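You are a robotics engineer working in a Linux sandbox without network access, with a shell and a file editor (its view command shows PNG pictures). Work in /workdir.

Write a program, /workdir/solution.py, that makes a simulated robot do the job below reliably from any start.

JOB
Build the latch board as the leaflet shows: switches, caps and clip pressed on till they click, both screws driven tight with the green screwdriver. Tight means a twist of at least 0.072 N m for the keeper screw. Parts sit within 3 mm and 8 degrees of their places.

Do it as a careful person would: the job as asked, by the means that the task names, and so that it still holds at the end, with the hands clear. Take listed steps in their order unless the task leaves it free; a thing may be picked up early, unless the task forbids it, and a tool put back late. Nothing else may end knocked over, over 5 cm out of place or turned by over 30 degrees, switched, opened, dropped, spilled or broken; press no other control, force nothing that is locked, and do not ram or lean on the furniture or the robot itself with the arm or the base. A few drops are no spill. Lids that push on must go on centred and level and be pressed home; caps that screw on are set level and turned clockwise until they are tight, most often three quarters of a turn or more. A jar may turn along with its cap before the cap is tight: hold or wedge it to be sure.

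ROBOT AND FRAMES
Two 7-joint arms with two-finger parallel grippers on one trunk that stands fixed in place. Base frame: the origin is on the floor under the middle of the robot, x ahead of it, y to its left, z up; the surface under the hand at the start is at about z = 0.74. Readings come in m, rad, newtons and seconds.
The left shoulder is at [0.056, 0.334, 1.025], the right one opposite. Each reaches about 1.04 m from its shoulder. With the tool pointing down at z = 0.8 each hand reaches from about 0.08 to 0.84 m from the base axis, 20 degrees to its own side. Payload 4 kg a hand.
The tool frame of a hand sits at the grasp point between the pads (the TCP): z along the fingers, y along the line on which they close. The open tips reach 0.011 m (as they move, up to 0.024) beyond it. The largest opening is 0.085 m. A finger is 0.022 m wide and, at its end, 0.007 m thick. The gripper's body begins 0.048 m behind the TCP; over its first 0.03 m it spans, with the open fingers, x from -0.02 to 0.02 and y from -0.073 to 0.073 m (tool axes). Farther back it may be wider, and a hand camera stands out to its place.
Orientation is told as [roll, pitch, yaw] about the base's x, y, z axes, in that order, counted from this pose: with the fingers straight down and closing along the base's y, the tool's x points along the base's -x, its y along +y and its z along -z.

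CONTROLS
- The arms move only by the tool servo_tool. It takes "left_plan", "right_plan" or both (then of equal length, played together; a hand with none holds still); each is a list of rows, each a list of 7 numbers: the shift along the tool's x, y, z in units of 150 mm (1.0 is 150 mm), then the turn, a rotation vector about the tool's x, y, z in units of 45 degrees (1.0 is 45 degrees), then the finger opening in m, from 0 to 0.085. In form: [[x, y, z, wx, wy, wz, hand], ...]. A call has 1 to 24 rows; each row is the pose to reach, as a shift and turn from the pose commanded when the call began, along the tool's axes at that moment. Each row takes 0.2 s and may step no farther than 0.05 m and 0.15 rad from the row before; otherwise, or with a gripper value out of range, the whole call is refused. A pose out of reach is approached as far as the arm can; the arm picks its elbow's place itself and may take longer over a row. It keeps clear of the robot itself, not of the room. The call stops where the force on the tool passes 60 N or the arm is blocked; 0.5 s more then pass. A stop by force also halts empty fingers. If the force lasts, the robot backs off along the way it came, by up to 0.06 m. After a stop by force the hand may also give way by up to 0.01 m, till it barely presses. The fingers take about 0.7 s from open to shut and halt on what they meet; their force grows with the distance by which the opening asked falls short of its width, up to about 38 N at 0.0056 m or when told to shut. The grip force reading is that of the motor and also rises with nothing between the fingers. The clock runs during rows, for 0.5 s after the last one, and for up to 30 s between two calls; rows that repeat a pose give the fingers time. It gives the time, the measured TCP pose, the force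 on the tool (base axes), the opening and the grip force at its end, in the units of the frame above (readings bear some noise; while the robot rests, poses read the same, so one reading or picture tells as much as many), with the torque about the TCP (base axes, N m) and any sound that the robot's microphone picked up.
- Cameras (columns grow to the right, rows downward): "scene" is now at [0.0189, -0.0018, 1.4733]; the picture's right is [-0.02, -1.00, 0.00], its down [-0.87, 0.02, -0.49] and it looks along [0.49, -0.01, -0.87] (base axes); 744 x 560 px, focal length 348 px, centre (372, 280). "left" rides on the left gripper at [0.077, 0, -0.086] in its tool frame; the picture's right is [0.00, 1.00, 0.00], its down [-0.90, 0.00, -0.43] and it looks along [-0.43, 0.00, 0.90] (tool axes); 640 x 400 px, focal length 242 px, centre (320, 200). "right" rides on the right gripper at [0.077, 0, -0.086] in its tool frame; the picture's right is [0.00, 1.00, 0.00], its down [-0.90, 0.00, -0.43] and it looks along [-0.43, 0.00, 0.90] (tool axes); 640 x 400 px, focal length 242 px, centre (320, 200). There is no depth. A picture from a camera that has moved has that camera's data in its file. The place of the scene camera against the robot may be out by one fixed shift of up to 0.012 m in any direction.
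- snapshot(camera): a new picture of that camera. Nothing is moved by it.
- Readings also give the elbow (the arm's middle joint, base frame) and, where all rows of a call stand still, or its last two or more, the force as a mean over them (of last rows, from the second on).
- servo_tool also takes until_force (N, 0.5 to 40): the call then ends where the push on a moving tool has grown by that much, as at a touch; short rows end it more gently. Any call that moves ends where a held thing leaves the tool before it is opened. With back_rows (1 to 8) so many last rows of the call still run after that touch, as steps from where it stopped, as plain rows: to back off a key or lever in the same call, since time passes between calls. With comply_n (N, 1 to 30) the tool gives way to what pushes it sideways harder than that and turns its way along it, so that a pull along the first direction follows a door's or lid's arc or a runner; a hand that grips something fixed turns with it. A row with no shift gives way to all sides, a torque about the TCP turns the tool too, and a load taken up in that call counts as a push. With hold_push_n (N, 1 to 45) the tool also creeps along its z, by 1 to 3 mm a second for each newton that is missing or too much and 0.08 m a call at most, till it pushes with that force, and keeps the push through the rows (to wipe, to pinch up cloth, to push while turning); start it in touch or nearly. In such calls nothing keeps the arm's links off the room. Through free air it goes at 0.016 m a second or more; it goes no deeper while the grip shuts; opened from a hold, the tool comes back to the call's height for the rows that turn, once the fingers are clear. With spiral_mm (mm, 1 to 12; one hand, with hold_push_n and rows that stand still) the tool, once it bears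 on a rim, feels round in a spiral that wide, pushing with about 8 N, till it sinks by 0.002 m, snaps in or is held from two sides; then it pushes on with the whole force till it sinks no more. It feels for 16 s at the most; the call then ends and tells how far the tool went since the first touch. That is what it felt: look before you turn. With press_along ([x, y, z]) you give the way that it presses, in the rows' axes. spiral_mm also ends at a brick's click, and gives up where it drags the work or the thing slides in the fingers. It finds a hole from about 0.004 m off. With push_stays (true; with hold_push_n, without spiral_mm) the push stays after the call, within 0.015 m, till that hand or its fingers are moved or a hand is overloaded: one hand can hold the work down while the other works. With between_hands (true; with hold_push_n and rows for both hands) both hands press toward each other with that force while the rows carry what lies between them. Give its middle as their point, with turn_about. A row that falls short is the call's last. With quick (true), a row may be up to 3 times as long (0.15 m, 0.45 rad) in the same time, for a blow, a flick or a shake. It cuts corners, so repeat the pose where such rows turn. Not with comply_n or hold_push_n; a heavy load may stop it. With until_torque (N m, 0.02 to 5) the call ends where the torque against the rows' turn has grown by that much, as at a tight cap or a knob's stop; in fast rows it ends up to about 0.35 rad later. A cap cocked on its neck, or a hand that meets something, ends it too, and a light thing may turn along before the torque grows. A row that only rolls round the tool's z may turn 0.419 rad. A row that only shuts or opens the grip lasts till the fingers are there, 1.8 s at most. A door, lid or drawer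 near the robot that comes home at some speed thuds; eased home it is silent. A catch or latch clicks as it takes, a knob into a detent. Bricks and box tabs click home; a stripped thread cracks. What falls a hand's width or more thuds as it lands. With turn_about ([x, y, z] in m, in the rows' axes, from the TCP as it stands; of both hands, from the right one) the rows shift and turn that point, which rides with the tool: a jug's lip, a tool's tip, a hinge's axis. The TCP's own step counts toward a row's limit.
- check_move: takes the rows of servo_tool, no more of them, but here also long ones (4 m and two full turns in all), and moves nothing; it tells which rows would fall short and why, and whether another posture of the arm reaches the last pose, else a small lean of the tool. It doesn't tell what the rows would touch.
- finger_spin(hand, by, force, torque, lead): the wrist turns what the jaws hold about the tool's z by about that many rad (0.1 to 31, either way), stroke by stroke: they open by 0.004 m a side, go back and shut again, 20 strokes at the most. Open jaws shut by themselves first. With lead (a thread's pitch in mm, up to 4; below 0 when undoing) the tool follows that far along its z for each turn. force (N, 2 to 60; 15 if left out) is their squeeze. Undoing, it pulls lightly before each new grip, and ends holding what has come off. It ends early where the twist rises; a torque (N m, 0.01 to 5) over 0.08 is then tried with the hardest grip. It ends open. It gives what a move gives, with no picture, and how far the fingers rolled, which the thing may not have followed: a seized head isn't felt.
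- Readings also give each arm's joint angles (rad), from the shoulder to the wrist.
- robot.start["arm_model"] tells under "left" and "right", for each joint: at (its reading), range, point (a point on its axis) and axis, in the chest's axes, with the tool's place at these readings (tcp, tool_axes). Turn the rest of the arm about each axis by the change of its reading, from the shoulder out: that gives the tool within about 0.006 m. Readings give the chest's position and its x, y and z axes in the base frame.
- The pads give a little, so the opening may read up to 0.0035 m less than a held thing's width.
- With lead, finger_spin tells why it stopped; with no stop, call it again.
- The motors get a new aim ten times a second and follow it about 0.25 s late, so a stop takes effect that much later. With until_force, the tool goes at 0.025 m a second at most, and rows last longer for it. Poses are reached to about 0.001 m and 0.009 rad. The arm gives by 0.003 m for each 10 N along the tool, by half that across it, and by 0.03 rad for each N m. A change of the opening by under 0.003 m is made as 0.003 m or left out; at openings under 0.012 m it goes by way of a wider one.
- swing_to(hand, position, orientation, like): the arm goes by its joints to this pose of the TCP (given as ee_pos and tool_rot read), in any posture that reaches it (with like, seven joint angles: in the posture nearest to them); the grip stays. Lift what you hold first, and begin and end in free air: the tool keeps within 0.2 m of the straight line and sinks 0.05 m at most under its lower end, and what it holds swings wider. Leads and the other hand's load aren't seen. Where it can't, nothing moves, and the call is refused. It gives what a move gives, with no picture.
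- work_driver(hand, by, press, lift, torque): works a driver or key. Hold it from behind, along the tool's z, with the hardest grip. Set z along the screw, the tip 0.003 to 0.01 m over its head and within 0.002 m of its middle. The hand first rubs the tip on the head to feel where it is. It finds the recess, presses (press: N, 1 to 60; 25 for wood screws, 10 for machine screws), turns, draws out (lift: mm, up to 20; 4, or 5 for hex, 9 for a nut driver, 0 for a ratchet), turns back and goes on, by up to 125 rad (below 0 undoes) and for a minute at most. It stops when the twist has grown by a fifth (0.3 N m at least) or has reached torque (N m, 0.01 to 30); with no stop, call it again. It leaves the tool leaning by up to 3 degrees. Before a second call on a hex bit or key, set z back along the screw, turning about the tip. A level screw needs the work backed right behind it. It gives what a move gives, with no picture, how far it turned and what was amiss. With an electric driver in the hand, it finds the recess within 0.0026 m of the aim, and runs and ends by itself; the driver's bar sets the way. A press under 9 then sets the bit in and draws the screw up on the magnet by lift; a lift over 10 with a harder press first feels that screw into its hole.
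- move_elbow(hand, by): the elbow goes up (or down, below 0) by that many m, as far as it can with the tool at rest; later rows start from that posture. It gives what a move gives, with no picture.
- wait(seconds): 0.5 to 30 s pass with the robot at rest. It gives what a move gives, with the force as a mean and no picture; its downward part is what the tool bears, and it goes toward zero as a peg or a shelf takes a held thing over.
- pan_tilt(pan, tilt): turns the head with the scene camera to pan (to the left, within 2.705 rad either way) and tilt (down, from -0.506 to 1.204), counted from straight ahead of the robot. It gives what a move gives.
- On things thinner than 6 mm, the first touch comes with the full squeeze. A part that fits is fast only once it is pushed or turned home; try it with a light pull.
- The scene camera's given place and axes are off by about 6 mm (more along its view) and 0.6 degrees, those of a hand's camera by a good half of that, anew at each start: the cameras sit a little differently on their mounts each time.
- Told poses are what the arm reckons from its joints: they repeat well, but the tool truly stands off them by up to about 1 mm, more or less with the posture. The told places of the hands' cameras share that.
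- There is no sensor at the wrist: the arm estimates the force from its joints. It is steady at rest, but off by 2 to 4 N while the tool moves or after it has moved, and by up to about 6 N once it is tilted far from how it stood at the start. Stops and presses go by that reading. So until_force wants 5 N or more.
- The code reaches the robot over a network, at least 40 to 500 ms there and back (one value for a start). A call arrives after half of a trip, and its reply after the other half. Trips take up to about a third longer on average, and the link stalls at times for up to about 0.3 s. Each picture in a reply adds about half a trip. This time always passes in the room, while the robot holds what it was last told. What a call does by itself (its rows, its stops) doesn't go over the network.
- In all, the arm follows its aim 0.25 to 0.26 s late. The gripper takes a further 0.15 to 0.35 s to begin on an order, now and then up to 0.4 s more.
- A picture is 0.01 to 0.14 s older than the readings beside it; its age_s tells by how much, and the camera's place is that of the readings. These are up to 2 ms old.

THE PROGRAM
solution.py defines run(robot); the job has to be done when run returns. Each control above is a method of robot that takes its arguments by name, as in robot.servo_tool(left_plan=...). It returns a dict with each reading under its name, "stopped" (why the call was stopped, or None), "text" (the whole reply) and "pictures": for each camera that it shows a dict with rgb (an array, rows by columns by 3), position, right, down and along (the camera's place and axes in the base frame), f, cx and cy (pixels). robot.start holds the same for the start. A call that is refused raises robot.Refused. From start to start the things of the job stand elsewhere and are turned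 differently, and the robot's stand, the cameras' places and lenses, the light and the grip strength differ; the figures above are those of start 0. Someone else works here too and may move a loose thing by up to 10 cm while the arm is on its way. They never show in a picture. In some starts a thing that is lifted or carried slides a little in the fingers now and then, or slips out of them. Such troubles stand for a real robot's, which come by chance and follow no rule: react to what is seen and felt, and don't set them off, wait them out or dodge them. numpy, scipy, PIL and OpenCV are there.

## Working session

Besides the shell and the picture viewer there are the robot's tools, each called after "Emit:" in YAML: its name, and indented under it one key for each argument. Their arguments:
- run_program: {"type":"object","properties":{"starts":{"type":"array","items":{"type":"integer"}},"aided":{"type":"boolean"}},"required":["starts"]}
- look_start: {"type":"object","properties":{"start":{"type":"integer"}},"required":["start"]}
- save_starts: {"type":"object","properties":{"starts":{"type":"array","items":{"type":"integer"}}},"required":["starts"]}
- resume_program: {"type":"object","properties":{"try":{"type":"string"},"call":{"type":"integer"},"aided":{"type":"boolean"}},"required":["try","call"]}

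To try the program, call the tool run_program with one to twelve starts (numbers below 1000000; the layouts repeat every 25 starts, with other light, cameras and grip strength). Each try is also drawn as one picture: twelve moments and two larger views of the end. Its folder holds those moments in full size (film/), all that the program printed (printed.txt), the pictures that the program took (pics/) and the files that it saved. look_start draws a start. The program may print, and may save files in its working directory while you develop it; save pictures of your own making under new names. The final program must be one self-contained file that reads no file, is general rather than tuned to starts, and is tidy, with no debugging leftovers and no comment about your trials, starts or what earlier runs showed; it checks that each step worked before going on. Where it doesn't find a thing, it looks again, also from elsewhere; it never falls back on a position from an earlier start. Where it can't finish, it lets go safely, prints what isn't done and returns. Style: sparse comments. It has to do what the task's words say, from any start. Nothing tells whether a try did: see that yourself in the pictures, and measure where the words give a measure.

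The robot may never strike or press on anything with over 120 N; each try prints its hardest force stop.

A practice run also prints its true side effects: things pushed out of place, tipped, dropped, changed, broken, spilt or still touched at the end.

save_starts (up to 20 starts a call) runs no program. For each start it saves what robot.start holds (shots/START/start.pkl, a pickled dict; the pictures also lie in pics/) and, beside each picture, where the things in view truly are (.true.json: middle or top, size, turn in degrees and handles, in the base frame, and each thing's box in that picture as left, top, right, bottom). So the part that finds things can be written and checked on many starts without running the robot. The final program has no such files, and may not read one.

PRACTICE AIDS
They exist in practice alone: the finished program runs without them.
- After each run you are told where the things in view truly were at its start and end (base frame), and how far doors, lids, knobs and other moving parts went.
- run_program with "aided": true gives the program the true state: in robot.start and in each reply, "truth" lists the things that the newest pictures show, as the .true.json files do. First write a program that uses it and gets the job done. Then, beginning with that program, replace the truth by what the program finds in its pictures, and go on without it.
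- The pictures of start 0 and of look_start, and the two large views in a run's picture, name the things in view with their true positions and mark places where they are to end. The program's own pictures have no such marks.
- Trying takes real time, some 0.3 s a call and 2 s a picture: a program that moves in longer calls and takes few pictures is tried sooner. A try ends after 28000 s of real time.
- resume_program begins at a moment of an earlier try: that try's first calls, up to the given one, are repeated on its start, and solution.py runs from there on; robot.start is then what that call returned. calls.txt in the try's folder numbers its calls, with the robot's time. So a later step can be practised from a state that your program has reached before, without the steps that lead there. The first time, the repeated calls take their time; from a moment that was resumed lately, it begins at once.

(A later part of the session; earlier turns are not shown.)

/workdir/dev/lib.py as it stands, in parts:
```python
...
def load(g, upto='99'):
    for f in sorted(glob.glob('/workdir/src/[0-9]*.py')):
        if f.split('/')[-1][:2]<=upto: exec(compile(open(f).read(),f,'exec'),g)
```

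```bash
cd /workdir; cat src/50_kinds.py src/55_seeing.py src/60_bench.py; cat dev/lib.py dev/sv.py dev/s1.py dev/build.py
```

```text
# ---------------------------------------------------------------- kinds of parts

# Colours as (log red / green, log blue / green), less those of the mat.
TINTS = {"mat": (0, 0), "plain": (0.16, 0.12), "red": (0.98, 0.02), "orange": (0.66, -0.45), "wood": (0.39, -0.27),
         "yellow": (0.34, -0.84), "blue": (-0.17, 0.55), "green": (-0.45, -0.36)}
UPRIGHT, UPSIDE_DOWN, ON_EDGE, ON_END = np.eye(4), turn(EX, np.pi), turn(EX, -np.pi / 2), turn(EY, np.pi / 2)


class Grip:
    """A way to pinch a part, in mm and degrees. span: half the length of the faces that the pads meet.
    lean: how far the hand may lean. seats: whether the part can be seated from this grip."""

    def __init__(self, point, axis, width, span=7, lean=60, seats=True):
        self.point, self.axis, self.width = np.array(point) * MM, unit(axis), width * MM
        self.span, self.lean, self.seats = span * MM, lean * DEG, seats


class Kind:
    """rests: the ways it can lie, each with the turn after which it looks the same again. It is seated from
    the first of them, and the first `usual` are the likely ones."""

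    def __init__(self, name, shape, tints, rests, grips, usual=1):
        self.name, self.shape, self.grips, self.usual = name, shape, grips, usual
        self.tints = [list(TINTS).index(t) for t in tints.split()]
        self.rests = []
        for T, period in rests:
            corners = apply(T, shape.corners)
            low, high = corners.min(0), corners.max(0)
            self.rests.append((pose(-np.r_[(low + high)[:2] / 2, low[2]]) @ T, period * DEG))
        self.middle = (shape.corners.min(0) + shape.corners.max(0)) / 2
        self.radius = float(np.linalg.norm(shape.corners - self.middle, axis=1).max())

    def lying(self, rest, x, y, yaw):
        return pose([x, y, TABLE], rot(EZ * yaw)) @ self.rests[rest][0]


def switch_kind(name, tint):
    return Kind(name, SWITCH, tint, [(UPRIGHT, 360), (UPSIDE_DOWN, 360), (ON_EDGE, 360)],
                [Grip((6.5, 0, 5), EY, 17), Grip((0, 0, 5), EZ, 10, seats=False)])


RED_SWITCH, PLAIN_SWITCH = switch_kind("red switch", "red"), switch_kind("black or grey switch", "plain")
CAM_LEVER = Kind("cam lever", LEVER, "orange wood", [(UPRIGHT, 360), (UPSIDE_DOWN, 360)],
                 [Grip((-12.5, 3, 4.4), EX, 41, 3, lean=25), Grip((0, 0, 4.4), EY, 16, 0, seats=False)])
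LATCH_SLIDE = Kind("latch slide", SLIDE, "plain", [(UPRIGHT, 360), (UPSIDE_DOWN, 360), (ON_EDGE, 360)],
                   [Grip((x, 0, 4.5), EY, 16) for x in (0, -20, 15)] + [Grip((0, 0, 4.5), EZ, 9, seats=False)])
PUSH_CAP = Kind("cap", CAP, "blue", [(UPRIGHT, 0), (ON_END, 360), (UPSIDE_DOWN, 0)],
                [Grip((0, 0, 5), (np.cos(a), np.sin(a), 0), 14, 0) for a in np.arange(0, 180, 15) * DEG])
WIRE_CLIP = Kind("clip", CLIP, "green", [(UPRIGHT, 180), (ON_END, 360), (ON_EDGE, 360), (UPSIDE_DOWN, 180)],
                 [Grip((0, 0, 9), EX, 14, 4), Grip((0, 0, 9), EY, 14, 4)], usual=3)
RETURN_SPRING = Kind("spring", SPRING, "plain", [(UPRIGHT, 180)], [Grip((0, 0, 0), EY, 9.7, 3)])
KEEPER_BAR = Kind("keeper bar", BAR, "yellow", [(UPRIGHT, 180), (ON_EDGE, 180)],
                  [Grip((x, 0, 4), EY, 12.4) for x in (0, -30, 30, -60, 60)] + [Grip((0, 0, 4), EZ, 8, seats=False)])
KEEPER_SCREW = Kind("screw", SCREW, "plain", [(turn(EY, 81 * DEG), 360), (UPSIDE_DOWN, 0)],
                    [Grip((0, 0, 8.3), EY, 8.8, lean=7), Grip((0, 0, 2), EY, 8.8, 0, seats=False)])
SCREWDRIVER = Kind("screwdriver", DRIVER, "green plain", [(turn(EY, 2 * DEG), 360)], [Grip((-6, 0, 0), EY, 27, lean=12)])
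SHINY = (KEEPER_SCREW, RETURN_SPRING)
TERMINALS = np.array([(x, y, 6) for x in (18, 20, 22) for y in (-4, 4)]) * MM


# ---------------------------------------------------------------- telling the parts in a picture

def log_colours(view):
    logs = np.log(cv2.GaussianBlur(view.rgb, (0, 0), 0.7) + 3)
    return logs[..., ::2] - logs[..., 1:2], logs.mean(2)


def mat_colour(view, guess=(-0.13, -0.19), radii=(0.2, 0.12, 0.06)):
    colour = log_colours(view)[0][::4, ::4][view.blind[::4, ::4] == 0]
    for radius in radii:
        near = np.linalg.norm(colour - guess, axis=1) < radius
        guess = np.median(colour[near], 0) if near.sum() > 200 else guess
    return guess


def classify(view, mat):
    """Gives the view `tint` (an index into TINTS for each pixel) and `shade` (log brightness over the mat's)."""
    colour, bright = log_colours(view)
    colour = colour - mat_colour(view, mat, (0.06, 0.05)).astype(np.float32)
    bare = ((np.linalg.norm(colour, axis=2) < 0.07) & (view.blind == 0)).astype(np.float32)
    small = [cv2.GaussianBlur(cv2.resize(k, None, fx=0.125, fy=0.125, interpolation=cv2.INTER_AREA), (0, 0), 2.5)
             for k in (bright * bare, bare)]
    usual = float(np.sum(bright * bare) / max(bare.sum(), 1))
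    view.shade = bright - cv2.resize((small[0] + 0.01 * usual) / (small[1] + 0.01), bright.shape[::-1])
    view.tint = np.argmin([np.sum((colour - np.float32(t)) ** 2, 2) for t in TINTS.values()], 0).astype(np.uint8)
    rough = cv2.morphologyEx(bright, cv2.MORPH_GRADIENT, np.ones((3, 3), np.uint8))
    coloured = cv2.dilate((view.tint > 1).astype(np.uint8), np.ones((5, 5), np.uint8)) > 0
    view.tint[(view.tint == 0) & ((view.shade < -0.7) | (view.shade > 0.3) | (rough > 0.36))] = 1
    view.taken = (view.tint > 0) & (view.blind == 0)
    view.tint[(view.tint == 1) & coloured] = 0
    return view


def region(view, kind, known=None):
    """The pixels that have this kind's colours, with small gaps closed."""
    mask = (view.taken if kind is SCREWDRIVER else view.taken & np.isin(view.tint, kind.tints)).astype(np.uint8)
    if known is not None:
        mask[known > 0] = 0
    size = max(int(0.0035 * view.f / (view.eye[2] - TABLE)) | 1, 3) if kind in SHINY + (SCREWDRIVER,) else 3
    mask = cv2.morphologyEx(mask, cv2.MORPH_CLOSE, cv2.getStructuringElement(cv2.MORPH_ELLIPSE, (size, size)))
    return ndimage.binary_fill_holes(mask)


def overlap(view, shape, T, blob, corner):
    """How well a silhouette matches a blob (a crop with its top left corner), and the silhouette's middle."""
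    canvas = np.zeros(blob.shape, np.uint8)
    uv = np.rint((np.clip(view.pixels(apply(T, shape.corners)), -4000, 4000) - corner) * 16).astype(np.int32)
    for solid in np.split(uv, shape.ends):
        cv2.fillConvexPoly(canvas, cv2.convexHull(solid), 1, cv2.LINE_8, 4)
    m = cv2.moments(canvas)
    both = np.count_nonzero(canvas & blob)
    return both / (m["m00"] + np.count_nonzero(blob) - both), np.array([m["m10"], m["m01"]]) / max(m["m00"], 1) + corner


def brass_share(view, points):
    brass = np.isin(view.tint, [list(TINTS).index(t) for t in ("orange", "wood", "yellow")]).astype(np.float32)
    uv = view.pixels(points)[None].astype(np.float32)
    return float(cv2.remap(cv2.dilate(brass, None), uv[..., 0], uv[..., 1], cv2.INTER_NEAREST).mean())


class Sighting:
    def __init__(self, kind, rest, T, score, shade=0.0, scale=1.0):
        self.kind, self.rest, self.T, self.score, self.shade, self.scale = kind, rest, T, score, shade, scale

    @property
    def place(self):
        return apply(self.T, self.kind.middle)


def match(view, kind, blob, corner, rests):
    """The pose in which a part of this kind explains a blob best."""
    middle = np.argwhere(blob).mean(0)[::-1] + corner
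    spot = view.ground(middle, TABLE + 0.005)
    scale = dist(spot, view.eye) / view.f

    def centred(rest, yaw):
        T = kind.lying(rest, *spot[:2], yaw)
        T = shifted(T, spot - view.ground(overlap(view, kind.shape, T, blob, corner)[1], spot[2]))
        return overlap(view, kind.shape, T, blob, corner)[0], rest, yaw, T
    axis = np.linalg.svd(view.ground(np.argwhere(blob)[:, ::-1] + corner, spot[2]) - spot, full_matrices=False)[2][0]
    tried = []
    for rest in rests:
        period = max(kind.rests[rest][1], 1e-3)
        yaws = np.arange(0, period, np.pi if kind.radius > 0.05 else 12 * DEG) + np.arctan2(axis[1], axis[0])
        row = [centred(rest, yaw) for yaw in yaws]
        tried += [r for k, r in enumerate(row) if len(row) < 3 or r[0] >= max(row[k - 1][0], row[(k + 1) % len(row)][0])]
    tried.sort(key=lambda r: -r[0])
    best = None
    for share, rest, yaw, T in (r for r in tried[:5] if r[0] > max(0.4, tried[0][0] - 0.15)):
        if kind in SHINY:
            score, _, _, T = max((centred(rest, yaw + a * DEG) for a in range(-8, 9, 2)), key=lambda r: r[0])
        else:
            T, found = fit(kind.shape, T, [view], slack([3, 3, 0.01], [0.01, 0.01, 5]), reaches=(4, 3, 2, 1.5))
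            score = 0.6 * overlap(view, kind.shape, T, blob, corner)[0] + 0.6 * found
        if kind.shape is SWITCH:
            score += 0.2 * brass_share(view, apply(T, TERMINALS)) - 0.1
        score -= 0.05 * (rest >= kind.usual)
        if best is None or score > best.score:
            best = Sighting(kind, rest, T, score, scale=scale)
    if best:
        (u, v), (h, w) = corner, blob.shape
        inside = np.argwhere(blob)
        best.shade = float(np.median(view.shade[inside[:, 0] + v, inside[:, 1] + u]))
    return best


def sightings(view, kind, known=None, near=None, within=1.0, any_rest=False):
    """The blobs in a view that look like a part of this kind, the best first."""
    labels, _ = ndimage.label(region(view, kind, known), np.ones((3, 3)))
    rests = range(len(kind.rests) if any_rest else kind.usual)
    found = []
    for label, (rows, columns) in enumerate(ndimage.find_objects(labels), 1):
        pixels = np.argwhere(labels[rows, columns] == label)[:, ::-1] + [columns.start, rows.start]
        spot = view.ground(pixels.mean(0), TABLE + 0.005)
        if len(pixels) < 12 or near is not None and dist(spot[:2], near[:2]) > within or dist(spot, view.eye) > 0.5:
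            continue
        uv = view.pixels(apply(kind.lying(0, *spot[:2], 0), kind.shape.corners))
        span = cv2.minEnclosingCircle(view.ground(pixels, spot[2])[:, :2].astype(np.float32) / MM)[1] * MM
        cut = not all(view.shows(pixels + d).all() for d in ((0, 2), (0, -2), (2, 0), (-2, 0)))
        if cut or not 0.6 * kind.radius < span < 1.2 * kind.radius + 0.003:
            continue
        margin = int(0.5 * np.ptp(uv, axis=0).max()) + 3
        seen = match(view, kind, np.pad(labels[rows, columns] == label, margin).astype(np.uint8),
                     np.array([columns.start, rows.start]) - margin, rests)
        found += [seen] if seen else []
    return sorted(found, key=lambda s: -s.score)


# ---------------------------------------------------------------- the bench

CELL = 0.003


def dotted(shape, T, margin, every=2):
    """Points on a shape's edges, each with the distance to keep from it."""
    points = apply(T, shape.points[::every])
    return np.c_[points, np.full(len(points), margin)]


class Bench:
    """What is known of the table: the board, the loose and the seated parts, and what else is in the way."""

    def __init__(self):
        x, y = np.meshgrid(np.arange(0.24, 1.02, CELL), np.arange(-0.7, 0.7, CELL), indexing="ij")
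        self.cells = np.dstack([x, y, np.full_like(x, TABLE)])
        self.seen, self.bare, self.bulky = (np.zeros(x.shape, bool) for _ in range(3))
        self.board, self.fixture, self.loose, self.seated = None, None, [], []
        self.clutter = np.zeros((0, 4))

    def cell(self, points):
        index = np.rint((points[..., :2] - self.cells[0, 0, :2]) / CELL).astype(int)
        return tuple(np.clip(index[..., k], 0, n - 1) for k, n in enumerate(self.bare.shape))

    def chart(self, views):
        for view in views:
            uv = view.pixels(self.cells)
            shown = view.shows(uv) & (np.linalg.norm(self.cells - view.eye, axis=2) < 0.45)
            u, v = np.rint(uv[shown]).astype(int).T
            flat = ~view.taken | (ndimage.maximum_filter(view.tint == list(TINTS).index("yellow"), 5))
            self.seen |= shown
            self.bare[shown] |= flat[v, u]
        self.bulky = ndimage.binary_opening(ndimage.binary_fill_holes(self.seen & ~self.bare), np.ones((17, 17)))

    def find_board(self, views):
        labels, count = ndimage.label(self.bulky)
        best = (None, 0.3)
        for label in range(1, count + 1):
            centre, size, angle = cv2.minAreaRect(self.cells[labels == label][:, :2].astype(np.float32) / MM)
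            if abs(max(size) - 258) + abs(min(size) - 122) < 60:
                start = at(*centre, TABLE / MM + 10, angle + 90 * (size[0] < size[1]))
                near = sorted(views, key=lambda v: dist(v.ground(v.centre, TABLE), start[:3, 3]))[:4]
                for half in (0, np.pi):
                    T, _ = fit(FIXTURE, start @ turn(EZ, half), near, slack([4, 4, 0.1], [0.01, 0.01, 2]))
                    best = max(best, fit(BOARD, T, near, slack([3, 3, 0.3], [0.02, 0.02, 1])) + (T,), key=lambda b: b[1])
        if best[0] is not None:
            self.board, _, self.fixture = best

    def known(self, view):
        """The pixels that the fixture and other big things cover."""
        v, u = np.mgrid[:view.blind.shape[0], :view.blind.shape[1]]
        big = self.bulky[self.cell(view.ground(np.dstack([u, v]), TABLE))]
        return cv2.dilate(big | view.cover(FIXTURE, self.fixture), np.ones((3, 3), np.uint8))
import glob, sys, pickle
sys.path.insert(0,'/workdir/dev')
from mont import mont
def load(g, upto='99'):
    for f in sorted(glob.glob('/workdir/src/[0-9]*.py')):
        if f.split('/')[-1][:2]<=upto: exec(compile(open(f).read(),f,'exec'),g)
import sys; sys.path.insert(0,'/workdir/dev')
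from lib import *
import glob
def survey_views(g,s):
    o=pickle.load(open(f'/workdir/runs/018_start{s+25}/survey.pkl','rb')); vs=[]
    for e in o['views']:
        v=g['View'](e['pic'],e['T']@o[e['arm']][1])
        for solid in g['gripper'](e['w']).solids[4:]: v.paint(solid,e['T'],v.blind)
        v.blind=g['cv2'].dilate(v.blind,g['np'].ones((3,3),'u1')); v.arm=e['arm']; vs.append(v)
    truth=[]
    for t in o['truth']:
        k=[i for i,u in enumerate(truth) if u['name']==t['name'] and g['dist'](u['centre'],t['centre'])<0.01]
        if not k: truth.append(t)
    return o,vs,truth

def run(robot):
    link,L,R=begin(robot); out=dict(start={k:v for k,v in robot.start.items() if k not in('pictures',)},scene=robot.start['pictures']['scene'],views=[],truth=list(robot.start.get('truth',[])),q=[])
    for a in (L,R):
        goto(a,pose([0.41,0.36*a.side,0.904],facing(0)))
        out[a.name]=(a.calibrate(),a.mount)
    for a in (L,R):
        for x,y in ((0.41,0.36),(0.56,0.36),(0.70,0.36),(0.70,0.12),(0.56,0.12),(0.41,0.12)):
            T=pose([x,y*a.side,0.904],facing(0,-8*DEG*(x>0.6)))
            goto(a,T,grip=WIDE); pic=link.call('snapshot',camera=a.name)['pictures'][a.name]
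            out['views'].append(dict(arm=a.name,T=a.T,w=a.opening,pic=pic,q=a.reading('joint angles'),miss=a.miss(T))); out['truth']+=link.readings.get('truth',[])
        goto(a,pose([0.32,0.45*a.side,0.95],facing(0)))
    pickle.dump(out,open('survey.pkl','wb')); print(round(out['left'][0],2),round(out['right'][0],2))
import glob, sys
files=sorted(glob.glob('/workdir/src/[0-9]*.py'))
args=sys.argv[1:]
if args and args[0].isdigit():
    files=[f for f in files if f.split('/')[-1][:2]<=args[0]]; args=args[1:]
open('/workdir/solution.py','w').write(''.join(open(f).read() for f in files+['/workdir/dev/'+a for a in args]))
import py_compile; py_compile.compile('/workdir/solution.py',cfile='/tmp/x.pyc',doraise=True)
```

```bash
cd /workdir; cat dev/x0.py dev/x6.py dev/x8.py dev/x10.py
```

```text
import pickle, re
np.set_printoptions(precision=2, suppress=True, linewidth=200)
LOG=[]
def say(tag, arm, r, ref=None):
    T=arm.T; extra=r['text']
    s=[l for l in extra.split('\n') if not re.match(r'(left|right)[_ ]|chest|head pan|time|stops so far|hardest',l)]
    d='' if ref is None else f"d={((T[:3,3]-ref[:3,3])*1000)} r={rotvec(T@inv(ref))/DEG}"
    s=[re.sub(r'; the commanded pose.*','',l).replace('the force on the tool changed by as much as was asked','FORCE') for l in s]
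    print(tag, d, 'F',arm.reading('wrist_force'),'w',round(arm.opening*1000,1), 'q',arm.reading('joint angles'), ' | '.join(s)[:420])
def goto(a,T,rest=2,grip=None):
    return a.play(a.route_to(T)+[T]*rest,grip)
def up(a,z=0.83):
    T=a.T
    if T[2,3]<z: a.through(shifted(T,EZ*(z-T[2,3])))
def shot(a,tag):
    v=a.look(); LOG.append(dict(tag=tag,arm=a.name,T=a.T,w=a.opening,cam=v.T,rgb=v.rgb.astype('u1'))); return v
def aim(target,yaw,pitch,off):
    R=facing(yaw*DEG,pitch*DEG); return pose(np.array(target)-R@np.array(off),R)
def measure_board(a,B,poses):
    vs=[]
    for T in poses:
        goto(a,T); vs.append(shot(a,'board'))
    B,f=fit(BOARD,B,vs,slack(3,0.1),reaches=(8,6,4,3,2,2)); B,f=fit(BOARD,B,vs,slack(3,0.3),reaches=(3,2,1.5,1.5))
    print('board',B[:3,3]*1000,rotvec(B@turn(EZ,np.pi/2))/DEG,f); return B
def grasp(g,close,width,lean=0,clear=0.8*MM,floor=0.0):
    """tool pose in the part's frame: closing axis at angle `close` (deg), pads centred on g"""
    R=facing((close-90)*DEG,lean*DEG)
    low=PAD*abs(np.sin(lean*DEG))
    return pose(np.array([g[0]*MM,g[1]*MM,floor+clear+low])-R[:,2]*tip_depth(width),R)
def pick(a,shape,P,G,width,others=()):
    up(a); T=P@G
    goto(a,shifted(T,EZ*0.07),grip=width+0.016); v1=shot(a,'pre')
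    P,f=fit(shape,P,[v1],slack([4,4,.1],[.01,.01,4]),reaches=(8,6,4,3,2,2)); T=P@G
    H=T@pose([-0.025,0,-0.02]); goto(a,H); v2=shot(a,'pre')
    P,f=fit(shape,P,[v1,v2],slack([2,2,.7],[.05,.05,2]),reaches=(3,2,2,1.5)); T=P@G
    print('part',P[:3,3]*1000,rotvec(P)/DEG,round(f,2))
    r=a.through(shifted(T,EZ*0.02),T,rest=2); say('down',a,r,T)
    r=a.play([a.T]*4,0.0); say('shut',a,r,T)
    held=inv(a.T)@P
    a.through(shifted(a.T,EZ*0.055),rest=2); v=shot(a,'held')
    P0=a.T@held; ax=a.T[:3,:3]
    P1,f=fit(shape,P0,[v],slack([1,1.5,.3],[.3,.7,1]),axes=ax,reaches=(4,3,2,2,1.5))
    h1=inv(a.T)@P1; print('held',(h1[:3,3]-inv(G)[:3,3])*1000,rotvec(h1@G)/DEG,round(f,2), 'before',(held[:3,3]-inv(G)[:3,3])*1000)
    return h1
def hover(a,shape,held,seat,B,gap):
    T=B@seat@inv(held); H=shifted(T,EZ*gap)
    goto(a,shifted(T,EZ*0.04)); a.through(H,rest=2); print('hover',a.miss(H)[0]*1000,a.miss(H)[1]/DEG)
    v=shot(a,'hover')
    B2,f=fit(BOARD,B,[v],slack([1,1,.3],[.05,.05,.2]),others=[(shape,a.T@held)],reaches=(3,2,1.5,1.5),about=apply(B@seat,[0,0,0]))
    print('board now',((B2@seat)[:3,3]-(B@seat)[:3,3])*1000,rotvec(B2@inv(B))/DEG,round(f,2))
    return B2@seat@inv(held)
def begin(robot):
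    link=Link(robot); L,R=Arm(link,'left'),Arm(link,'right')
    return link,L,R

def known(L,R):
    L.mount=np.array([[0.0013727261109276886, -0.9038849556874443, -0.4277734242621097, 0.07417095109905876], [0.9999988000212536, 0.0009336290251765768, 0.0012362414391391874, 3.062616343259703e-05], [-0.0007180383533450271, -0.42777460796399525, 0.9038851526616493, -0.0847763678792317], [0.0, 0.0, 0.0, 1.0]]); R.mount=np.array([[-0.0017122359141179388, -0.9015758580200129, -0.43261766085499986, 0.08010730342664493], [0.99999226567582, -1.1912187574002373e-05, -0.003932994614770626, 0.002980007561824477], [0.0035407395716759867, -0.43262104906439436, 0.9015689053365297, -0.0884189456255828], [0.0, 0.0, 0.0, 1.0]])
    return np.array([[-0.000500549414799863, 0.9999727469313423, -0.007365788815074834, 0.6429784935650263], [-0.9999992480813676, -0.0004922894975469175, 0.0011231597168599905, 0.06910245156545622], [0.0011195030068363039, 0.007366345473539983, 0.9999722414484222, 0.7501532519392059], [0.0, 0.0, 0.0, 1.0]])

def down(a): return [float(x) for x in a.T[:3,:3].T@-EZ]
def release(a,w,T,lift=0.05):
    r=a.play([a.T]*3,w); say('open',a,r,T)
    a.through(shifted(a.T,EZ*lift),rest=2); shot(a,'after')
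def tap(a,top,yaw,forces,pitch=0):
    Rr=facing(yaw*DEG,pitch*DEG); T=pose(top+EZ*PAD*abs(np.sin(pitch*DEG))-Rr[:,2]*tip_depth(0.0),Rr); up(a)
    goto(a,shifted(T,EZ*0.03),grip=0.0); a.through(shifted(T,EZ*0.005),rest=2)
    for f in forces:
        if f>0: r=a.through(shifted(T,-EZ*0.02),until_force=f,step=0.002)
        else: r=a.play([a.T]*10,hold_push_n=-f,press_along=down(a))
        say(f'press {f}',a,r,T)
        if 'heard' in r['text']: break
    a.through(shifted(T,EZ*0.06))

def cornergrasp(g,close,lean,width,back,clear=0.8*MM):
    R=facing((close-90)*DEG,lean*DEG); x=R[:,0]*(1 if R[2,0]>0 else -1); h=unit(x*[1,1,0])
    corner=np.array([g[0]*MM,g[1]*MM,clear])-h*back
    return pose(corner+x*PAD-R[:,2]*tip_depth(width),R)
def seek(a,kind,near,within=0.03):
    v=classify(shot(a,'seek'),(-.11,-.2)); s=sightings(v,kind,near=near,within=within)[0]
    print('seen',kind.name,s.place*1000,round(s.score,2)); return s,v

def frame(z,x):
    z=unit(z); x=unit(np.array(x,float)-z*(np.array(x,float)@z)); return np.c_[x,np.cross(z,x),z]
B0=np.array([[-0.000350892706371486, 0.9999679216559254, -0.008002033081478488, 0.6430965492094104], [-0.9999980954988392, -0.00033551801808390745, 0.001922609256646205, 0.06920532431602687], [0.0019198627562448107, 0.008002692471162554, 0.9999661349466836, 0.750049782976478], [0.0, 0.0, 0.0, 1.0]])
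def run(robot):
    try: run1(robot)
    finally: pickle.dump(LOG,open('log.pkl','wb'))
def run1(robot):
    link,L,R=begin(robot); known(L,R); B=B0
    up(L,0.95); r=link.call('swing_to',hand='left',position=[0.4876,0.3282,1.0],orientation=[0,0,0],like=[-0.761,0.611,-1.354,1.445,0.593,1.55,2.58])
    g,t=R,L
    P=at(428.5,-32,755.2,91.7)@turn(EY,2*DEG)
    G=pose([-0.006,0,0],frame(-EZ,EX))@pose([0,0,0.012-tip_depth(0.025)])
    goto(g,shifted(P@G,EZ*0.04),grip=0.05); v2=shot(g,'pre')
    P,f=fit(DRIVER,P,[v2],slack([2,2,.3],[.1,.1,2]),reaches=(4,3,2,2)); print(P[:3,3]*1000,P[:3,0],f)
    T=P@G; r=g.through(T,rest=2); assert g.miss(T)[0]<0.003; r=g.play([g.T]*4,0.0); held=inv(g.T)@P
    g.through(shifted(g.T,EZ*0.12),rest=2); v=shot(g,'held')
    P1,f=fit(DRIVER,g.T@held,[v],slack([1,1,1],[1,2,1]),axes=g.T[:3,:3],reaches=(6,4,3,2,2)); held=inv(g.T)@P1; print('held',held[:3,3]*1000,held[:3,0],f)
    ax=unit([0,g.side,-1]); D=pose([0.5,0.0,0.97],frame([0,g.side,1],ax))
    TL=D@inv(held)
    goto(g,TL); say('offer',g,link.readings,TL); D=g.T@held
    ax=D[:3,0]
    TR=min([pose(apply(D,[-0.050,0,0]),frame(ax,s*EX)) for s in (1,-1)],key=lambda T:t.strain(T))
    goto(t,TR@pose([0,0,-0.08]),grip=0.05); v=shot(t,'offer')
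    r=t.through(TR,rest=2); say('on',t,r,TR); assert t.miss(TR)[0]<0.003
    r=t.play([t.T]*4,0.0); say('shut',t,r,TR); held=inv(t.T)@D
    r=g.play([g.T]*3,0.05)
    g.through(g.T@pose([0.07,0,-0.05]),rest=2); v0=shot(g,'offer'); v=shot(t,'offer')
    D2,f=fit(DRIVER,t.T@held,[v0,v],slack([1,2,2],[.1,1,1]),axes=D[:3,:3],reaches=(4,3,2,2)); held=inv(t.T)@D2; print('tip',apply(held,[.108,0,0])*1000,held[:3,0],f)
    goto(g,pose([0.40,-0.42,0.95],facing(-90*DEG)))
    tip=apply(held,[.108,0,0]); head=apply(B,[-0.0946,0.0303,0.019+0.009])
    Rr=facing(120*DEG); T=pose(head+EZ*0.006-Rr@tip,Rr)
    goto(t,shifted(T,EZ*0.03)); 
    goto(g,pose(head+[0,-0.125,0.10],facing(90*DEG,-35*DEG)),grip=WIDE); say('watch',g,link.readings)
    r=t.through(T,rest=2); say('over',t,r,T); shot(t,'over'); shot(g,'over')
    for k in range(3):
        r=link.call('work_driver',hand=t.name,by=60,press=10,lift=4,torque=0.1); say('drive',t,r,T); print(t.reading('moment')); shot(g,'over')
        if r['stopped']: break
    t.through(shifted(t.T,EZ*0.03),rest=2); shot(g,'over')

def run(robot):
    try: run1(robot)
    finally: pickle.dump(LOG,open('log.pkl','wb'))
def run1(robot):
    link,L,R=begin(robot); known(L,R); t,g=L,R; t.grip=0.0
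    tip=np.array([0.69,0.82,157.18])*MM
    T0=t.T; p0=apply(T0,tip); print('tip',p0*1000)
    def st(tag,r,look=True):
        if look: shot(g,'over')
        tr=[(x['centre'],x['yaw']) for x in link.readings.get('truth',[]) if 'keeper screw' in x['name'] and x['centre'][1]>0.1] if look else ''
        s=[l for l in r['text'].split('\n') if not re.match(r'(left|right)[_ ]|chest|head pan|time|stops so far|hardest',l)]
        print(tag,round(r['time']),(apply(t.T,tip)-p0)*1000,'F',t.reading('wrist_force'),'Mz',t.reading('moment')[2],'q',t.reading('joint angles')[[2,6]],tr,' | '.join(s)[:110])
    def rows(steps,**o):
        return link.call('servo_tool',left_plan=[[0,0,z/0.15,0,0,a/(np.pi/4),0.0] for z,a in steps],turn_about=[float(x) for x in tip],**o)
    def rolls(a,z=0,step=0.4): 
        n=int(np.ceil(abs(a)/step)); return [(z,a*(k+1)/n) for k in range(n)]
    r=rows(rolls(-1.5)); st('back',r)
    r=rows([(0.002*k,0) for k in range(1,7)],until_force=5); st('touch',r)
    for k in range(18):
        r=rows([(0,0)]*2+rolls(np.pi,step=0.3),hold_push_n=10,until_torque=0.5); st('roll',r)
        if r['stopped'] or 'heard' in r['text']: break
        r=rows([(-0.011,0)]*2+rolls(-np.pi,-0.011)+[(-0.011,-np.pi),(-0.006,-np.pi),(-0.003,-np.pi)])
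    r=t.through(shifted(t.T,EZ*0.02),rest=2); st('lift',r)

def run(robot):
    try: run1(robot)
    finally: pickle.dump(LOG,open('log.pkl','wb'))
def run1(robot):
    link,L,R=begin(robot); known(L,R); t,g=L,R; t.grip=0.0
    tip=np.array([0.69,0.82,157.18])*MM
    T0=t.T; p0=apply(T0,tip); print('tip',p0*1000)
    def st(tag,r,look=True):
        if look: shot(g,'over')
        tr=[(x['centre'],x['yaw'],x['tilt']) for x in link.readings.get('truth',[]) if 'keeper screw' in x['name'] and x['centre'][1]>0.1] if look else ''
        s=[l for l in r['text'].split('\n') if not re.match(r'(left|right)[_ ]|chest|head pan|time|stops so far|hardest',l)]
        print(tag,round(r['time']),(apply(t.T,tip)-p0)*1000,'F',t.reading('wrist_force'),'Mz',t.reading('moment')[2],'q',t.reading('joint angles')[[2,6]],tr,re.sub(r'the commanded pose[^|]*','',' | '.join(s))[:150])
    def rows(steps,**o):
        return link.call('servo_tool',left_plan=[[0,0,z/0.15,0,0,a/(np.pi/4),0.0] for z,a in steps],turn_about=[float(x) for x in tip],**o)
    def rolls(a,z=0,step=0.4): 
        n=int(np.ceil(abs(a)/step)); return [(z,a*(k+1)/n) for k in range(n)]
    head=np.array([0.6733,0.1638,0.778]); p0=head
    u=unit((head-t.shoulder)*[1,1,0]); Rr=rot(np.cross(-EZ,u)*9*DEG)@facing(170*DEG); T=pose(head+EZ*0.008-Rr@tip,Rr)
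    t.through(shifted(t.T,EZ*0.02)); goto(t,shifted(T,EZ*0.02)); r=t.through(T,rest=2); st('over',r); print(t.reading('joint angles'),t.T[:3,2]); shot(t,'over')
    r=rows([(0.002*k,0) for k in range(1,7)],until_force=5); st('touch',r)
    r=rows([(0,0)]*2+rolls(np.pi,step=0.3),hold_push_n=10,until_torque=0.4); st('roll',r)
    for k in range(16):
        r=rows([(-0.011,0)]*2+rolls(-np.pi,-0.011)+[(-0.011,-np.pi),(-0.006,-np.pi),(-0.002,-np.pi),(0,-np.pi)])
        r=rows([(0.0004*a/np.pi,a) for z,a in rolls(np.pi,step=0.3)],until_torque=0.4); st('roll',r)
        if r['stopped'] or 'heard' in r['text'] or apply(t.T,tip)[2]<0.765: break
    r=rows(rolls(0.15,step=0.05),hold_push_n=10); st('more',r)
    r=rows([(0,-0.05)]*2); st('ease',r)
    r=t.through(shifted(t.T,EZ*0.02),rest=2); st('lift',r)
```

```bash
cd /workdir; cat dev/x3.py dev/x4.py dev/x5.py | head -230; cat /tmp/t.py; cat dev/mont.py; ls shots shots/0; python - <<'E'
import json,glob
f=sorted(glob.glob('/workdir/shots/0/pics/*scene*.true.json'))
print(f)
for t in json.load(open(f[0])) if isinstance(json.load(open(f[0])),list) else json.load(open(f[0])).get('things',[]): print({k:v for k,v in t.items() if k!='box'})
E
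```

```text
def cornergrasp(g,close,lean,width,back,clear=0.8*MM):
    R=facing((close-90)*DEG,lean*DEG); x=R[:,0]*(1 if R[2,0]>0 else -1); h=unit(x*[1,1,0])
    corner=np.array([g[0]*MM,g[1]*MM,clear])-h*back
    return pose(corner+x*PAD-R[:,2]*tip_depth(width),R)
def run(robot):
    link,L,R=begin(robot); B=known(L,R); L.grip=0.02; R.grip=WIDE
    B=shifted(B,np.array([-1.5,.5,0])*MM)
    tap(L,apply(B,[0,0.030,0.010]),90,(15,20,25,30,35,40,-45))
    tap(L,apply(B,[-0.058,0.030,0.010]),90,(40,-45))
    tap(L,apply(B,[0.058,0.030,0.010]),90,(-15,-20,-25,-30,-35,-40,-45))
    up(L); goto(L,pose([0.40,0.42,0.92],facing(90*DEG)))
    B=measure_board(R,B,[aim([0.645,0.02,0.75],y,p,[0.02,0,0.06]) for y,p in ((0,-10),(-90,10),(-180,12))]); print(repr(B.tolist()))
    P=at(716,-169,744.9,4)
    G=grasp((0,0),90,0.0098,lean=15,clear=0.8*MM,floor=-0.0049)
    for G in [cornergrasp((0,0),c,l,0.0098,0.008) for c in (90,-90) for l in (15,-15)]:
        G=shifted(G,-EZ*0.0049); s=[max(R.strain(P@G),R.strain(B@at(84,-30,4.9,k)@G)) for k in (0,180)]; print(s)
        if min(s)<0.6: k=(0,180)[int(np.argmin(s))]; break
    held=pick(R,SPRING,P,G,0.0098)
    T=hover(R,SPRING,held,at(84,-30,4.9,k),B,0.010)
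    r=R.through(shifted(T,EZ*0.0035),until_force=6,step=0.002,rest=1); say('touch',R,r,T)
    release(R,0.016,T)
    # clip
    LIE=turn(EY,np.pi/2); P=at(753,-236,747,153)@LIE@at(0,0,-9)
    up(R); best=None
    goto(R,aim([0.753,-0.236,0.745],-90,0,[0.03,0,0.04]),grip=0.05); v=shot(R,'clip')
    for a in range(0,360,15):
      for k in (0,90):
        T,f=fit(CLIP,at(753,-236,747,a)@LIE@at(0,0,-9,k),[v],slack([3,3,.2],[.01,.01,5]),reaches=(6,4,3,2))
        if best is None or f>best[0]: best=f,a,k,T
    print(best); P=best[3]; ax=P[:3,2]; flat=pose([*apply(P,[0,0,.009])[:2],TABLE],rot(EZ*np.arctan2(ax[1],ax[0])))
    print('axis',ax)
    cands=[]
    for c in (90,-90):
        G=inv(P)@flat@cornergrasp((0,0),c,0,0.014,0.011)
        for l in (-25,-12,0,12,25):
            G=inv(P)@flat@cornergrasp((0,0),c,l+1e-3,0.014,min(.011*np.cos(l*DEG),.004/abs(np.tan(l*DEG+1e-5))))
            for yaw in range(0,360,30):
                Q=at(480,-200,740,yaw)@inv(flat)@P
                up2=[inv(P)@flat@cornergrasp((0,0),c2,l2,0.014,-0.003) for c2 in (90,-90) for l2 in (57,-57)]
                up2=[g for g in up2 if g[2,2]<0 and (P@g)[2,0]>0]
                cands.append((max(R.strain(P@G),R.strain(Q@G),R.strain(Q@up2[0]))+abs(l)*.005,G,Q,up2[0]))
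    s,G,Q,G2=min(cands,key=lambda c:c[0]); print('relay',s,len(up2))
    held=pick(R,CLIP,P,G,0.014); T=Q@inv(held)
    goto(R,shifted(T,EZ*0.04)); r=R.through(shifted(T,EZ*0.004),shifted(T,-EZ*0.001),until_force=6,rest=1); say('set',R,r,T); release(R,0.026,T,0.08)
    held=pick(R,CLIP,Q,G2,0.014)
    U=min([at(480,-200,740,y) for y in range(0,360,15)],key=lambda U:R.strain(U@inv(held))+.1*np.linalg.norm(rotvec(inv(R.T)@U@inv(held)))); T=U@inv(held)
    low=apply(T,gripper(0.014).corners)[:,2].min()-TABLE; print('lowest',low*1000,R.strain(T))
    goto(R,shifted(T,EZ*0.06)); R.through(shifted(T,EZ*0.006),rest=1); r=R.through(shifted(T,-EZ*0.001),until_force=6,rest=1); say('set',R,r,T); shot(R,'clip')
    r=R.through(shifted(R.T,EZ*0.002),grip=0.026,rest=3); R.through(shifted(T,EZ*0.08))
    cands=[]
    for c in (90,-90,0,180):
        for l in (-22,-15,15,22):
            G=cornergrasp((0,0),c,l,0.014,0.008,clear=0.006)
            for k in (0,180): cands.append((max(R.strain(U@G),R.strain(B@at(72,0,0,k)@G))+abs(l)*.005+(c in(0,180))*.1,G,k))
    s,G,k=min(cands,key=lambda c:c[0]); print('clip',s,k)
    held=pick(R,CLIP,U,G,0.014)
    T=hover(R,CLIP,held,at(72,0,0,k),B,0.009)
    r=R.through(shifted(T,-EZ*0.002),until_force=6,step=0.002,rest=1); say('touch',R,r,T)
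    if R.T[2,3]-T[2,3]>0.003: r=R.play([R.T]*3,hold_push_n=9,spiral_mm=2,press_along=down(R)); say('spiral',R,r,T)
    for f in (15,25,35):
        r=R.through(shifted(R.T,-EZ*0.02),until_force=f,step=0.002); say(f'push {f}',R,r,T)
        if 'heard' in r['text']: break
    release(R,0.022,T)
    pickle.dump(LOG,open('log.pkl','wb'))
def put_screw(a,near,hole,headings):
    up(a); goto(a,aim([*near,0.743],90*a.side,0,[0.03,0,0.04]),grip=0.03)
    s,v=seek(a,KEEPER_SCREW,np.array(near)); P=s.T; head=apply(P,[0,0,0.002]); ax=P[:3,2]; yaw=np.arctan2(ax[1],ax[0])
    Rg=facing(yaw+np.pi,-4*DEG); print('cam side',Rg[:,0]@ax,'lean',Rg[:,2]@ax)
    def tool(P):
        head=apply(P,[0,0,0.002]); T=pose(head+Rg[:,0]*0.004-Rg[:,2]*tip_depth(0.008),Rg)
        return shifted(T,EZ*(TABLE+0.0005-apply(T,gripper(0.008).corners)[:,2].min()))
    T=tool(P); goto(a,T@pose([-0.03,0,-0.03]),grip=0.02); s,v=seek(a,KEEPER_SCREW,s.place); P=s.T; T=tool(P)
    a.through(shifted(T,EZ*0.01)); r=a.through(shifted(T,-EZ*0.002),until_force=6); say('down',a,r,T)
    a.through(shifted(a.T,EZ*0.001)); r=a.play([a.T]*4,0.0); say('shut',a,r,T); held=inv(a.T)@P; shot(a,'held')
    print('held',apply(held,[0,0,.002])*1000,held[:3,2])
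    z=held[:3,2]*[1,0,1]; z=unit(z); held=pose(apply(held,[0,0,.002])*[1,0,1]-z*.002,np.c_[np.cross(EY,z),EY,z])
    a.through(shifted(a.T,EZ*0.1),rest=2); shot(a,'held')
    cands=[pose(hole+EZ*0.016,rot(EZ*h*DEG))@inv(held) for h in range(0,360,15)]
    cands=[T for T in cands if abs(wrap(np.arctan2(T[1,2],T[0,2])-headings*DEG))<8*DEG]; T=cands[0]
    print('strain',a.strain(T),a.posture(T),'lowest',(apply(shifted(T,-EZ*0.006),gripper(0.008).corners)[:,2].min()-TABLE)*1000)
    goto(a,shifted(T,EZ*0.10)); say('tilted',a,a.link.readings,shifted(T,EZ*0.10)); shot(a,'tilt')
    a.through(shifted(T,EZ*0.03)@pose([0,0,-0.03]),rest=2); shot(a,'tilt')
    a.through(shifted(T,EZ*0.004),rest=2); say('hover',a,a.link.readings,T); shot(a,'tilt')
    r=a.through(shifted(T,-EZ*0.008),until_force=6,step=0.002); say('in',a,r,T); shot(a,'tilt')
    if a.T[2,3]-T[2,3]>-0.003:
        r=a.play([a.T]*3,hold_push_n=5,spiral_mm=3,press_along=down(a)); say('spiral',a,r,T); shot(a,'tilt')
    r=a.play([a.T]*3,0.02); say('open',a,r,T); shot(a,'tilt')
    a.through(shifted(a.T,EZ*0.03)@pose([0,0,-0.03]),rest=2); shot(a,'tilt')
    a.through(shifted(a.T,EZ*0.08))
def run(robot):
    link,L,R=begin(robot); B=known(L,R)
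    goto(L,pose([0.40,0.42,0.92],facing(90*DEG)))
    B=measure_board(R,B,[aim([0.645,0.02,0.75],y,p,[0.02,0,0.06]) for y,p in ((0,-10),(-90,10))])
    P=at(787.5,-94.6,740,88.5); cands=[]
    for gx in (-70,-50,-30,0):
        for c in (90,-90):
            for l in (-28,-15,15,28):
                G=cornergrasp((gx,0),c,l,0.0124,0.008,clear=0.001)
                for k in (0,180): cands.append((max(R.strain(P@G),R.strain(B@at(0,30,11,k)@G))+abs(l)*.003+abs(gx)*.003,G,k,gx,c,l))
    s,G,k,*rest=min(cands,key=lambda c:c[0]); print('bar',s,k,rest)
    held=pick(R,BAR,P,G,0.0124)
    T=hover(R,BAR,held,at(0,30,11,k),B,0.005)
    r=R.through(shifted(T,-EZ*0.002),until_force=6,step=0.002,rest=1); say('touch',R,r,T)
    release(R,0.02,T); up(R); goto(R,pose([0.38,-0.42,0.95],facing(-90*DEG)),grip=WIDE)
    L.grip=WIDE; B=measure_board(L,B,[aim([0.645,0.12,0.75],y,0,[0.02,0,0.06]) for y in (0,90)])
    vs=[L.look()]; K,f=fit(BAR,B@at(0,30,11),vs,slack([1,1,.5],[.1,.1,.5]),reaches=(3,2,2,1.5)); print('bar on board',(inv(B)@K)[:3,3]*1000,rotvec(inv(B)@K)/DEG,f)
    print(repr(B.tolist()))
    put_screw(L,(0.528,0.092),apply(K,[-0.094,0,0.008]),-60)
    put_screw(L,(0.472,0.085),apply(K,[0.094,0,0.008]),-45)
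    goto(L,aim([0.674,0.07,0.77],0,0,[0.02,0,0.05])); shot(L,'end')
    pickle.dump(LOG,open('log.pkl','wb'))

def frame(z,x):
    z=unit(z); x=unit(np.array(x,float)-z*(np.array(x,float)@z)); return np.c_[x,np.cross(z,x),z]
def run(robot):
    try: run1(robot)
    finally: pickle.dump(LOG,open('log.pkl','wb'))
def run1(robot):
    link,L,R=begin(robot); B=known(L,R)
    B=np.array([[-0.000350892706371486, 0.9999679216559254, -0.008002033081478488, 0.6430965492094104], [-0.9999980954988392, -0.00033551801808390745, 0.001922609256646205, 0.06920532431602687], [0.0019198627562448107, 0.008002692471162554, 0.9999661349466836, 0.750049782976478], [0.0, 0.0, 0.0, 1.0]])
    shot(L,'screws'); print(L.reading('joint angles'))
    up(L,0.95); r=link.call('swing_to',hand='left',position=[0.4876,0.3282,1.0],orientation=[0,0,0],like=[-0.761,0.611,-1.354,1.445,0.593,1.55,2.58]); say('swing',L,r); print(L.reading('joint angles'))
    P=at(430,-31,755,92.4)@turn(EY,2*DEG)
    G=pose([-0.006,0,0],frame(-EZ,EX))@pose([0,0,0.012-tip_depth(0.025)])
    goto(L,shifted(P@G,EZ*0.10),grip=0.05); v1=shot(L,'pre')
    P,f=fit(DRIVER,P,[v1],slack([5,5,.3],[.1,.1,4]),reaches=(10,8,6,4,3,2)); print(P[:3,3]*1000,f)
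    goto(L,shifted(P@G,EZ*0.04)); v2=shot(L,'pre')
    P,f=fit(DRIVER,P,[v1,v2],slack([2,2,1],[.1,1,2]),reaches=(4,3,2,2)); print(P[:3,3]*1000,P[:3,0],f)
    T=P@G; r=L.through(T,rest=2); say('down',L,r,T); assert L.miss(T)[0]<0.003; r=L.play([L.T]*4,0.0); say('shut',L,r,T); held=inv(L.T)@P
    L.through(shifted(L.T,EZ*0.12),rest=2); v=shot(L,'held')
    P1,f=fit(DRIVER,L.T@held,[v],slack([1,1,1],[1,2,1]),axes=L.T[:3,:3],reaches=(6,4,3,2,2)); held=inv(L.T)@P1; print('held',held[:3,3]*1000,held[:3,0],f)
    ax=unit([0,1,-1]); D=pose([0.5,0.0,0.97],frame([0,1,1],ax))
    TL=D@inv(held); print('L',L.strain(TL),L.posture(TL))
    goto(L,TL); say('offer',L,link.readings,TL); D=L.T@held
    ax=D[:3,0]
    TR=min([pose(apply(D,[-0.058,0,0]),frame(ax,s*EX)) for s in (1,-1)],key=lambda T:R.strain(T)); print('R',R.strain(TR),R.posture(TR),TR[:3,0])
    goto(R,TR@pose([0,0,-0.08]),grip=0.05); v=shot(R,'offer'); v0=shot(L,'offer')
    D2,f=fit(DRIVER,D,[v],slack([1,2,2],[.1,.5,.5]),axes=D[:3,:3],others=[(gripper(L.opening),L.T)],reaches=(4,3,2,2)); print('seen by R',(inv(D)@D2)[:3,3]*1000,rotvec(inv(D)@D2)/DEG,f)
    r=R.through(TR,rest=2); say('on',R,r,TR); assert R.miss(TR)[0]<0.003; shot(R,'offer')
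    r=R.play([R.T]*4,0.0); say('shut',R,r,TR); held=inv(R.T)@D
    r=L.play([L.T]*3,0.05); say('open',L,r,TL); shot(R,'offer')
    L.through(L.T@pose([0.07,0,-0.05]),rest=2); v0=shot(L,'offer'); v=shot(R,'offer')
    for name,vs in (('L',[v0]),('R',[v]),('both',[v0,v])):
        D2,f=fit(DRIVER,R.T@held,vs,slack([1,2,2],[.1,1,1]),axes=D[:3,:3],reaches=(4,3,2,2)); h=inv(R.T)@D2; print(name,'tip',apply(h,[.108,0,0])*1000,h[:3,0],f)
    held=h
    goto(L,pose([0.40,0.42,0.95],facing(90*DEG)))
    tip=apply(held,[.108,0,0]); head=apply(B,[0.0934,0.0303,0.019])
    print('head',head)
    best=None
    Rr=facing(-120*DEG); T=pose(head+EZ*0.022-Rr@tip,Rr)
    goto(R,shifted(T,EZ*0.03)); r=R.through(T,rest=2); say('over',R,r,T); shot(R,'over')
    goto(L,pose(head+[0,0.085,0.10],facing(-90*DEG,-25*DEG)),grip=WIDE); say('watch',L,link.readings); shot(L,'over')
    print(repr(held.tolist()))
    r=R.through(shifted(T,-EZ*0.008),rest=2); shot(L,'over'); shot(R,'over')
    for k in range(3):
        r=link.call('work_driver',hand='right',by=60,press=10,lift=4,torque=0.1); say('drive',R,r,T); print(R.reading('joint angles')); shot(L,'over')
        if 'twist' in r['text']: break
import sys,time; sys.path.insert(0,'/workdir/dev')
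from sv import *
load(globals(),'60')
np.set_printoptions(precision=2,suppress=True,linewidth=200)
KINDS=[RED_SWITCH,PLAIN_SWITCH,CAM_LEVER,LATCH_SLIDE,PUSH_CAP,WIRE_CLIP,RETURN_SPRING,KEEPER_BAR,KEEPER_SCREW,SCREWDRIVER]
res={}
for s in map(int,sys.argv[1:]):
    o,vs,truth=survey_views(globals(),s); t0=time.time()
    for arm in ('left','right'):
        own=[v for v in vs if v.arm==arm]; mat=np.median([mat_colour(v) for v in own],0)
        for v in own: classify(v,mat)
    b=Bench(); b.chart(vs); b.find_board(vs); t1=time.time()
    out=[]
    for k,v in enumerate(vs):
        kn=b.known(v)
        for kind in KINDS:
            for x in sightings(v,kind,kn):
                t=min(truth,key=lambda t:dist(t['centre'][:2],x.place[:2]))
                out.append(dict(view=k,kind=kind.name,score=x.score,shade=x.shade,scale=x.scale,place=x.place,T=x.T,rest=x.rest,true=t['name'] if dist(t['centre'][:2],x.place[:2])<0.015 else None,t=t))
    print(s,b.board[:3,3]*1000,rotvec(b.board)/DEG,round(t1-t0,1),round(time.time()-t1,1),len(out),flush=True)
    pickle.dump((out,truth),open(f'/tmp/sight{s}.pkl','wb'))
import sys
from PIL import Image
def mont(files, out, cols=2, rot=False, crop=None, scale=1.0):
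    ims=[Image.open(f).convert('RGB') if isinstance(f,str) else Image.fromarray(f) for f in files]
    if crop: ims=[i.crop(crop) for i in ims]
    if rot: ims=[i.rotate(180) for i in ims]
    if scale!=1: ims=[i.resize((int(i.width*scale),int(i.height*scale)),Image.BICUBIC) for i in ims]
    w=max(i.width for i in ims); h=max(i.height for i in ims)
    W=Image.new('RGB',(w*cols,h*((len(ims)+cols-1)//cols)))
    for k,i in enumerate(ims): W.paste(i,((k%cols)*w,(k//cols)*h))
    W.save(out)
shots:
0
1
10
11
2
3
4
5
6
7
8
9

shots/0:
pics
start.pkl
['/workdir/shots/0/pics/000_scene.true.json']
{'name': 'cam lever', 'centre': [0.417, 0.224, 0.744], 'size': [0.041, 0.024, 0.009], 'yaw': -12.0, 'tilt': 0, 'foot_top_z': [0.74, 0.749]}
{'name': 'cam lever', 'centre': [0.852, 0.365, 0.744], 'size': [0.041, 0.024, 0.009], 'yaw': 9.0, 'tilt': 0, 'foot_top_z': [0.74, 0.749]}
{'name': 'latch slide', 'centre': [0.542, 0.4, 0.744], 'size': [0.132, 0.034, 0.009], 'yaw': -166.0, 'tilt': 0, 'foot_top_z': [0.74, 0.749]}
{'name': 'return spring', 'centre': [0.716, -0.169, 0.745], 'size': [0.022, 0.01, 0.01], 'yaw': 4.0, 'tilt': 0, 'foot_top_z': [0.74, 0.75]}
{'name': 'keeper bar', 'centre': [0.787, -0.095, 0.744], 'size': [0.202, 0.012, 0.008], 'yaw': 89.0, 'tilt': 0, 'foot_top_z': [0.74, 0.748]}
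{'name': 'black microswitch', 'centre': [0.759, 0.267, 0.745], 'size': [0.037, 0.02, 0.01], 'yaw': -128.0, 'tilt': 0, 'foot_top_z': [0.74, 0.75]}
{'name': 'red microswitch', 'centre': [0.682, 0.264, 0.745], 'size': [0.037, 0.02, 0.01], 'yaw': 154.0, 'tilt': 0, 'foot_top_z': [0.74, 0.75]}
{'name': 'grey microswitch', 'centre': [0.617, 0.299, 0.745], 'size': [0.037, 0.02, 0.01], 'yaw': -178.0, 'tilt': 0, 'foot_top_z': [0.74, 0.75]}
{'name': 'push cap', 'centre': [0.745, -0.017, 0.745], 'size': [0.014, 0.014, 0.01], 'yaw': 166.0, 'tilt': 0, 'foot_top_z': [0.74, 0.75]}
{'name': 'push cap', 'centre': [0.608, 0.245, 0.745], 'size': [0.014, 0.014, 0.01], 'yaw': 118.0, 'tilt': 0, 'foot_top_z': [0.74, 0.75]}
{'name': 'push cap', 'centre': [0.541, 0.039, 0.745], 'size': [0.014, 0.014, 0.01], 'yaw': 137.0, 'tilt': 0, 'foot_top_z': [0.74, 0.75]}
{'name': 'push cap', 'centre': [0.508, 0.3, 0.745], 'size': [0.014, 0.014, 0.01], 'yaw': 147.0, 'tilt': 0, 'foot_top_z': [0.74, 0.75]}
{'name': 'wire clip', 'centre': [0.753, -0.236, 0.747], 'size': [0.014, 0.014, 0.018], 'yaw': 153.0, 'tilt': 90, 'foot_top_z': [0.74, 0.754]}
{'name': 'keeper screw', 'centre': [0.472, 0.086, 0.743], 'size': [0.009, 0.009, 0.02], 'yaw': 158.0, 'tilt': 81, 'foot_top_z': [0.736, 0.75]}
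{'name': 'keeper screw', 'centre': [0.528, 0.093, 0.743], 'size': [0.009, 0.009, 0.02], 'yaw': 16.0, 'tilt': 81, 'foot_top_z': [0.736, 0.75]}
{'name': 'screw rest', 'centre': [0.605, -0.145, 0.749], 'size': [0.11, 0.036, 0.018], 'yaw': -90.0, 'tilt': 0, 'foot_top_z': [0.74, 0.758]}
```

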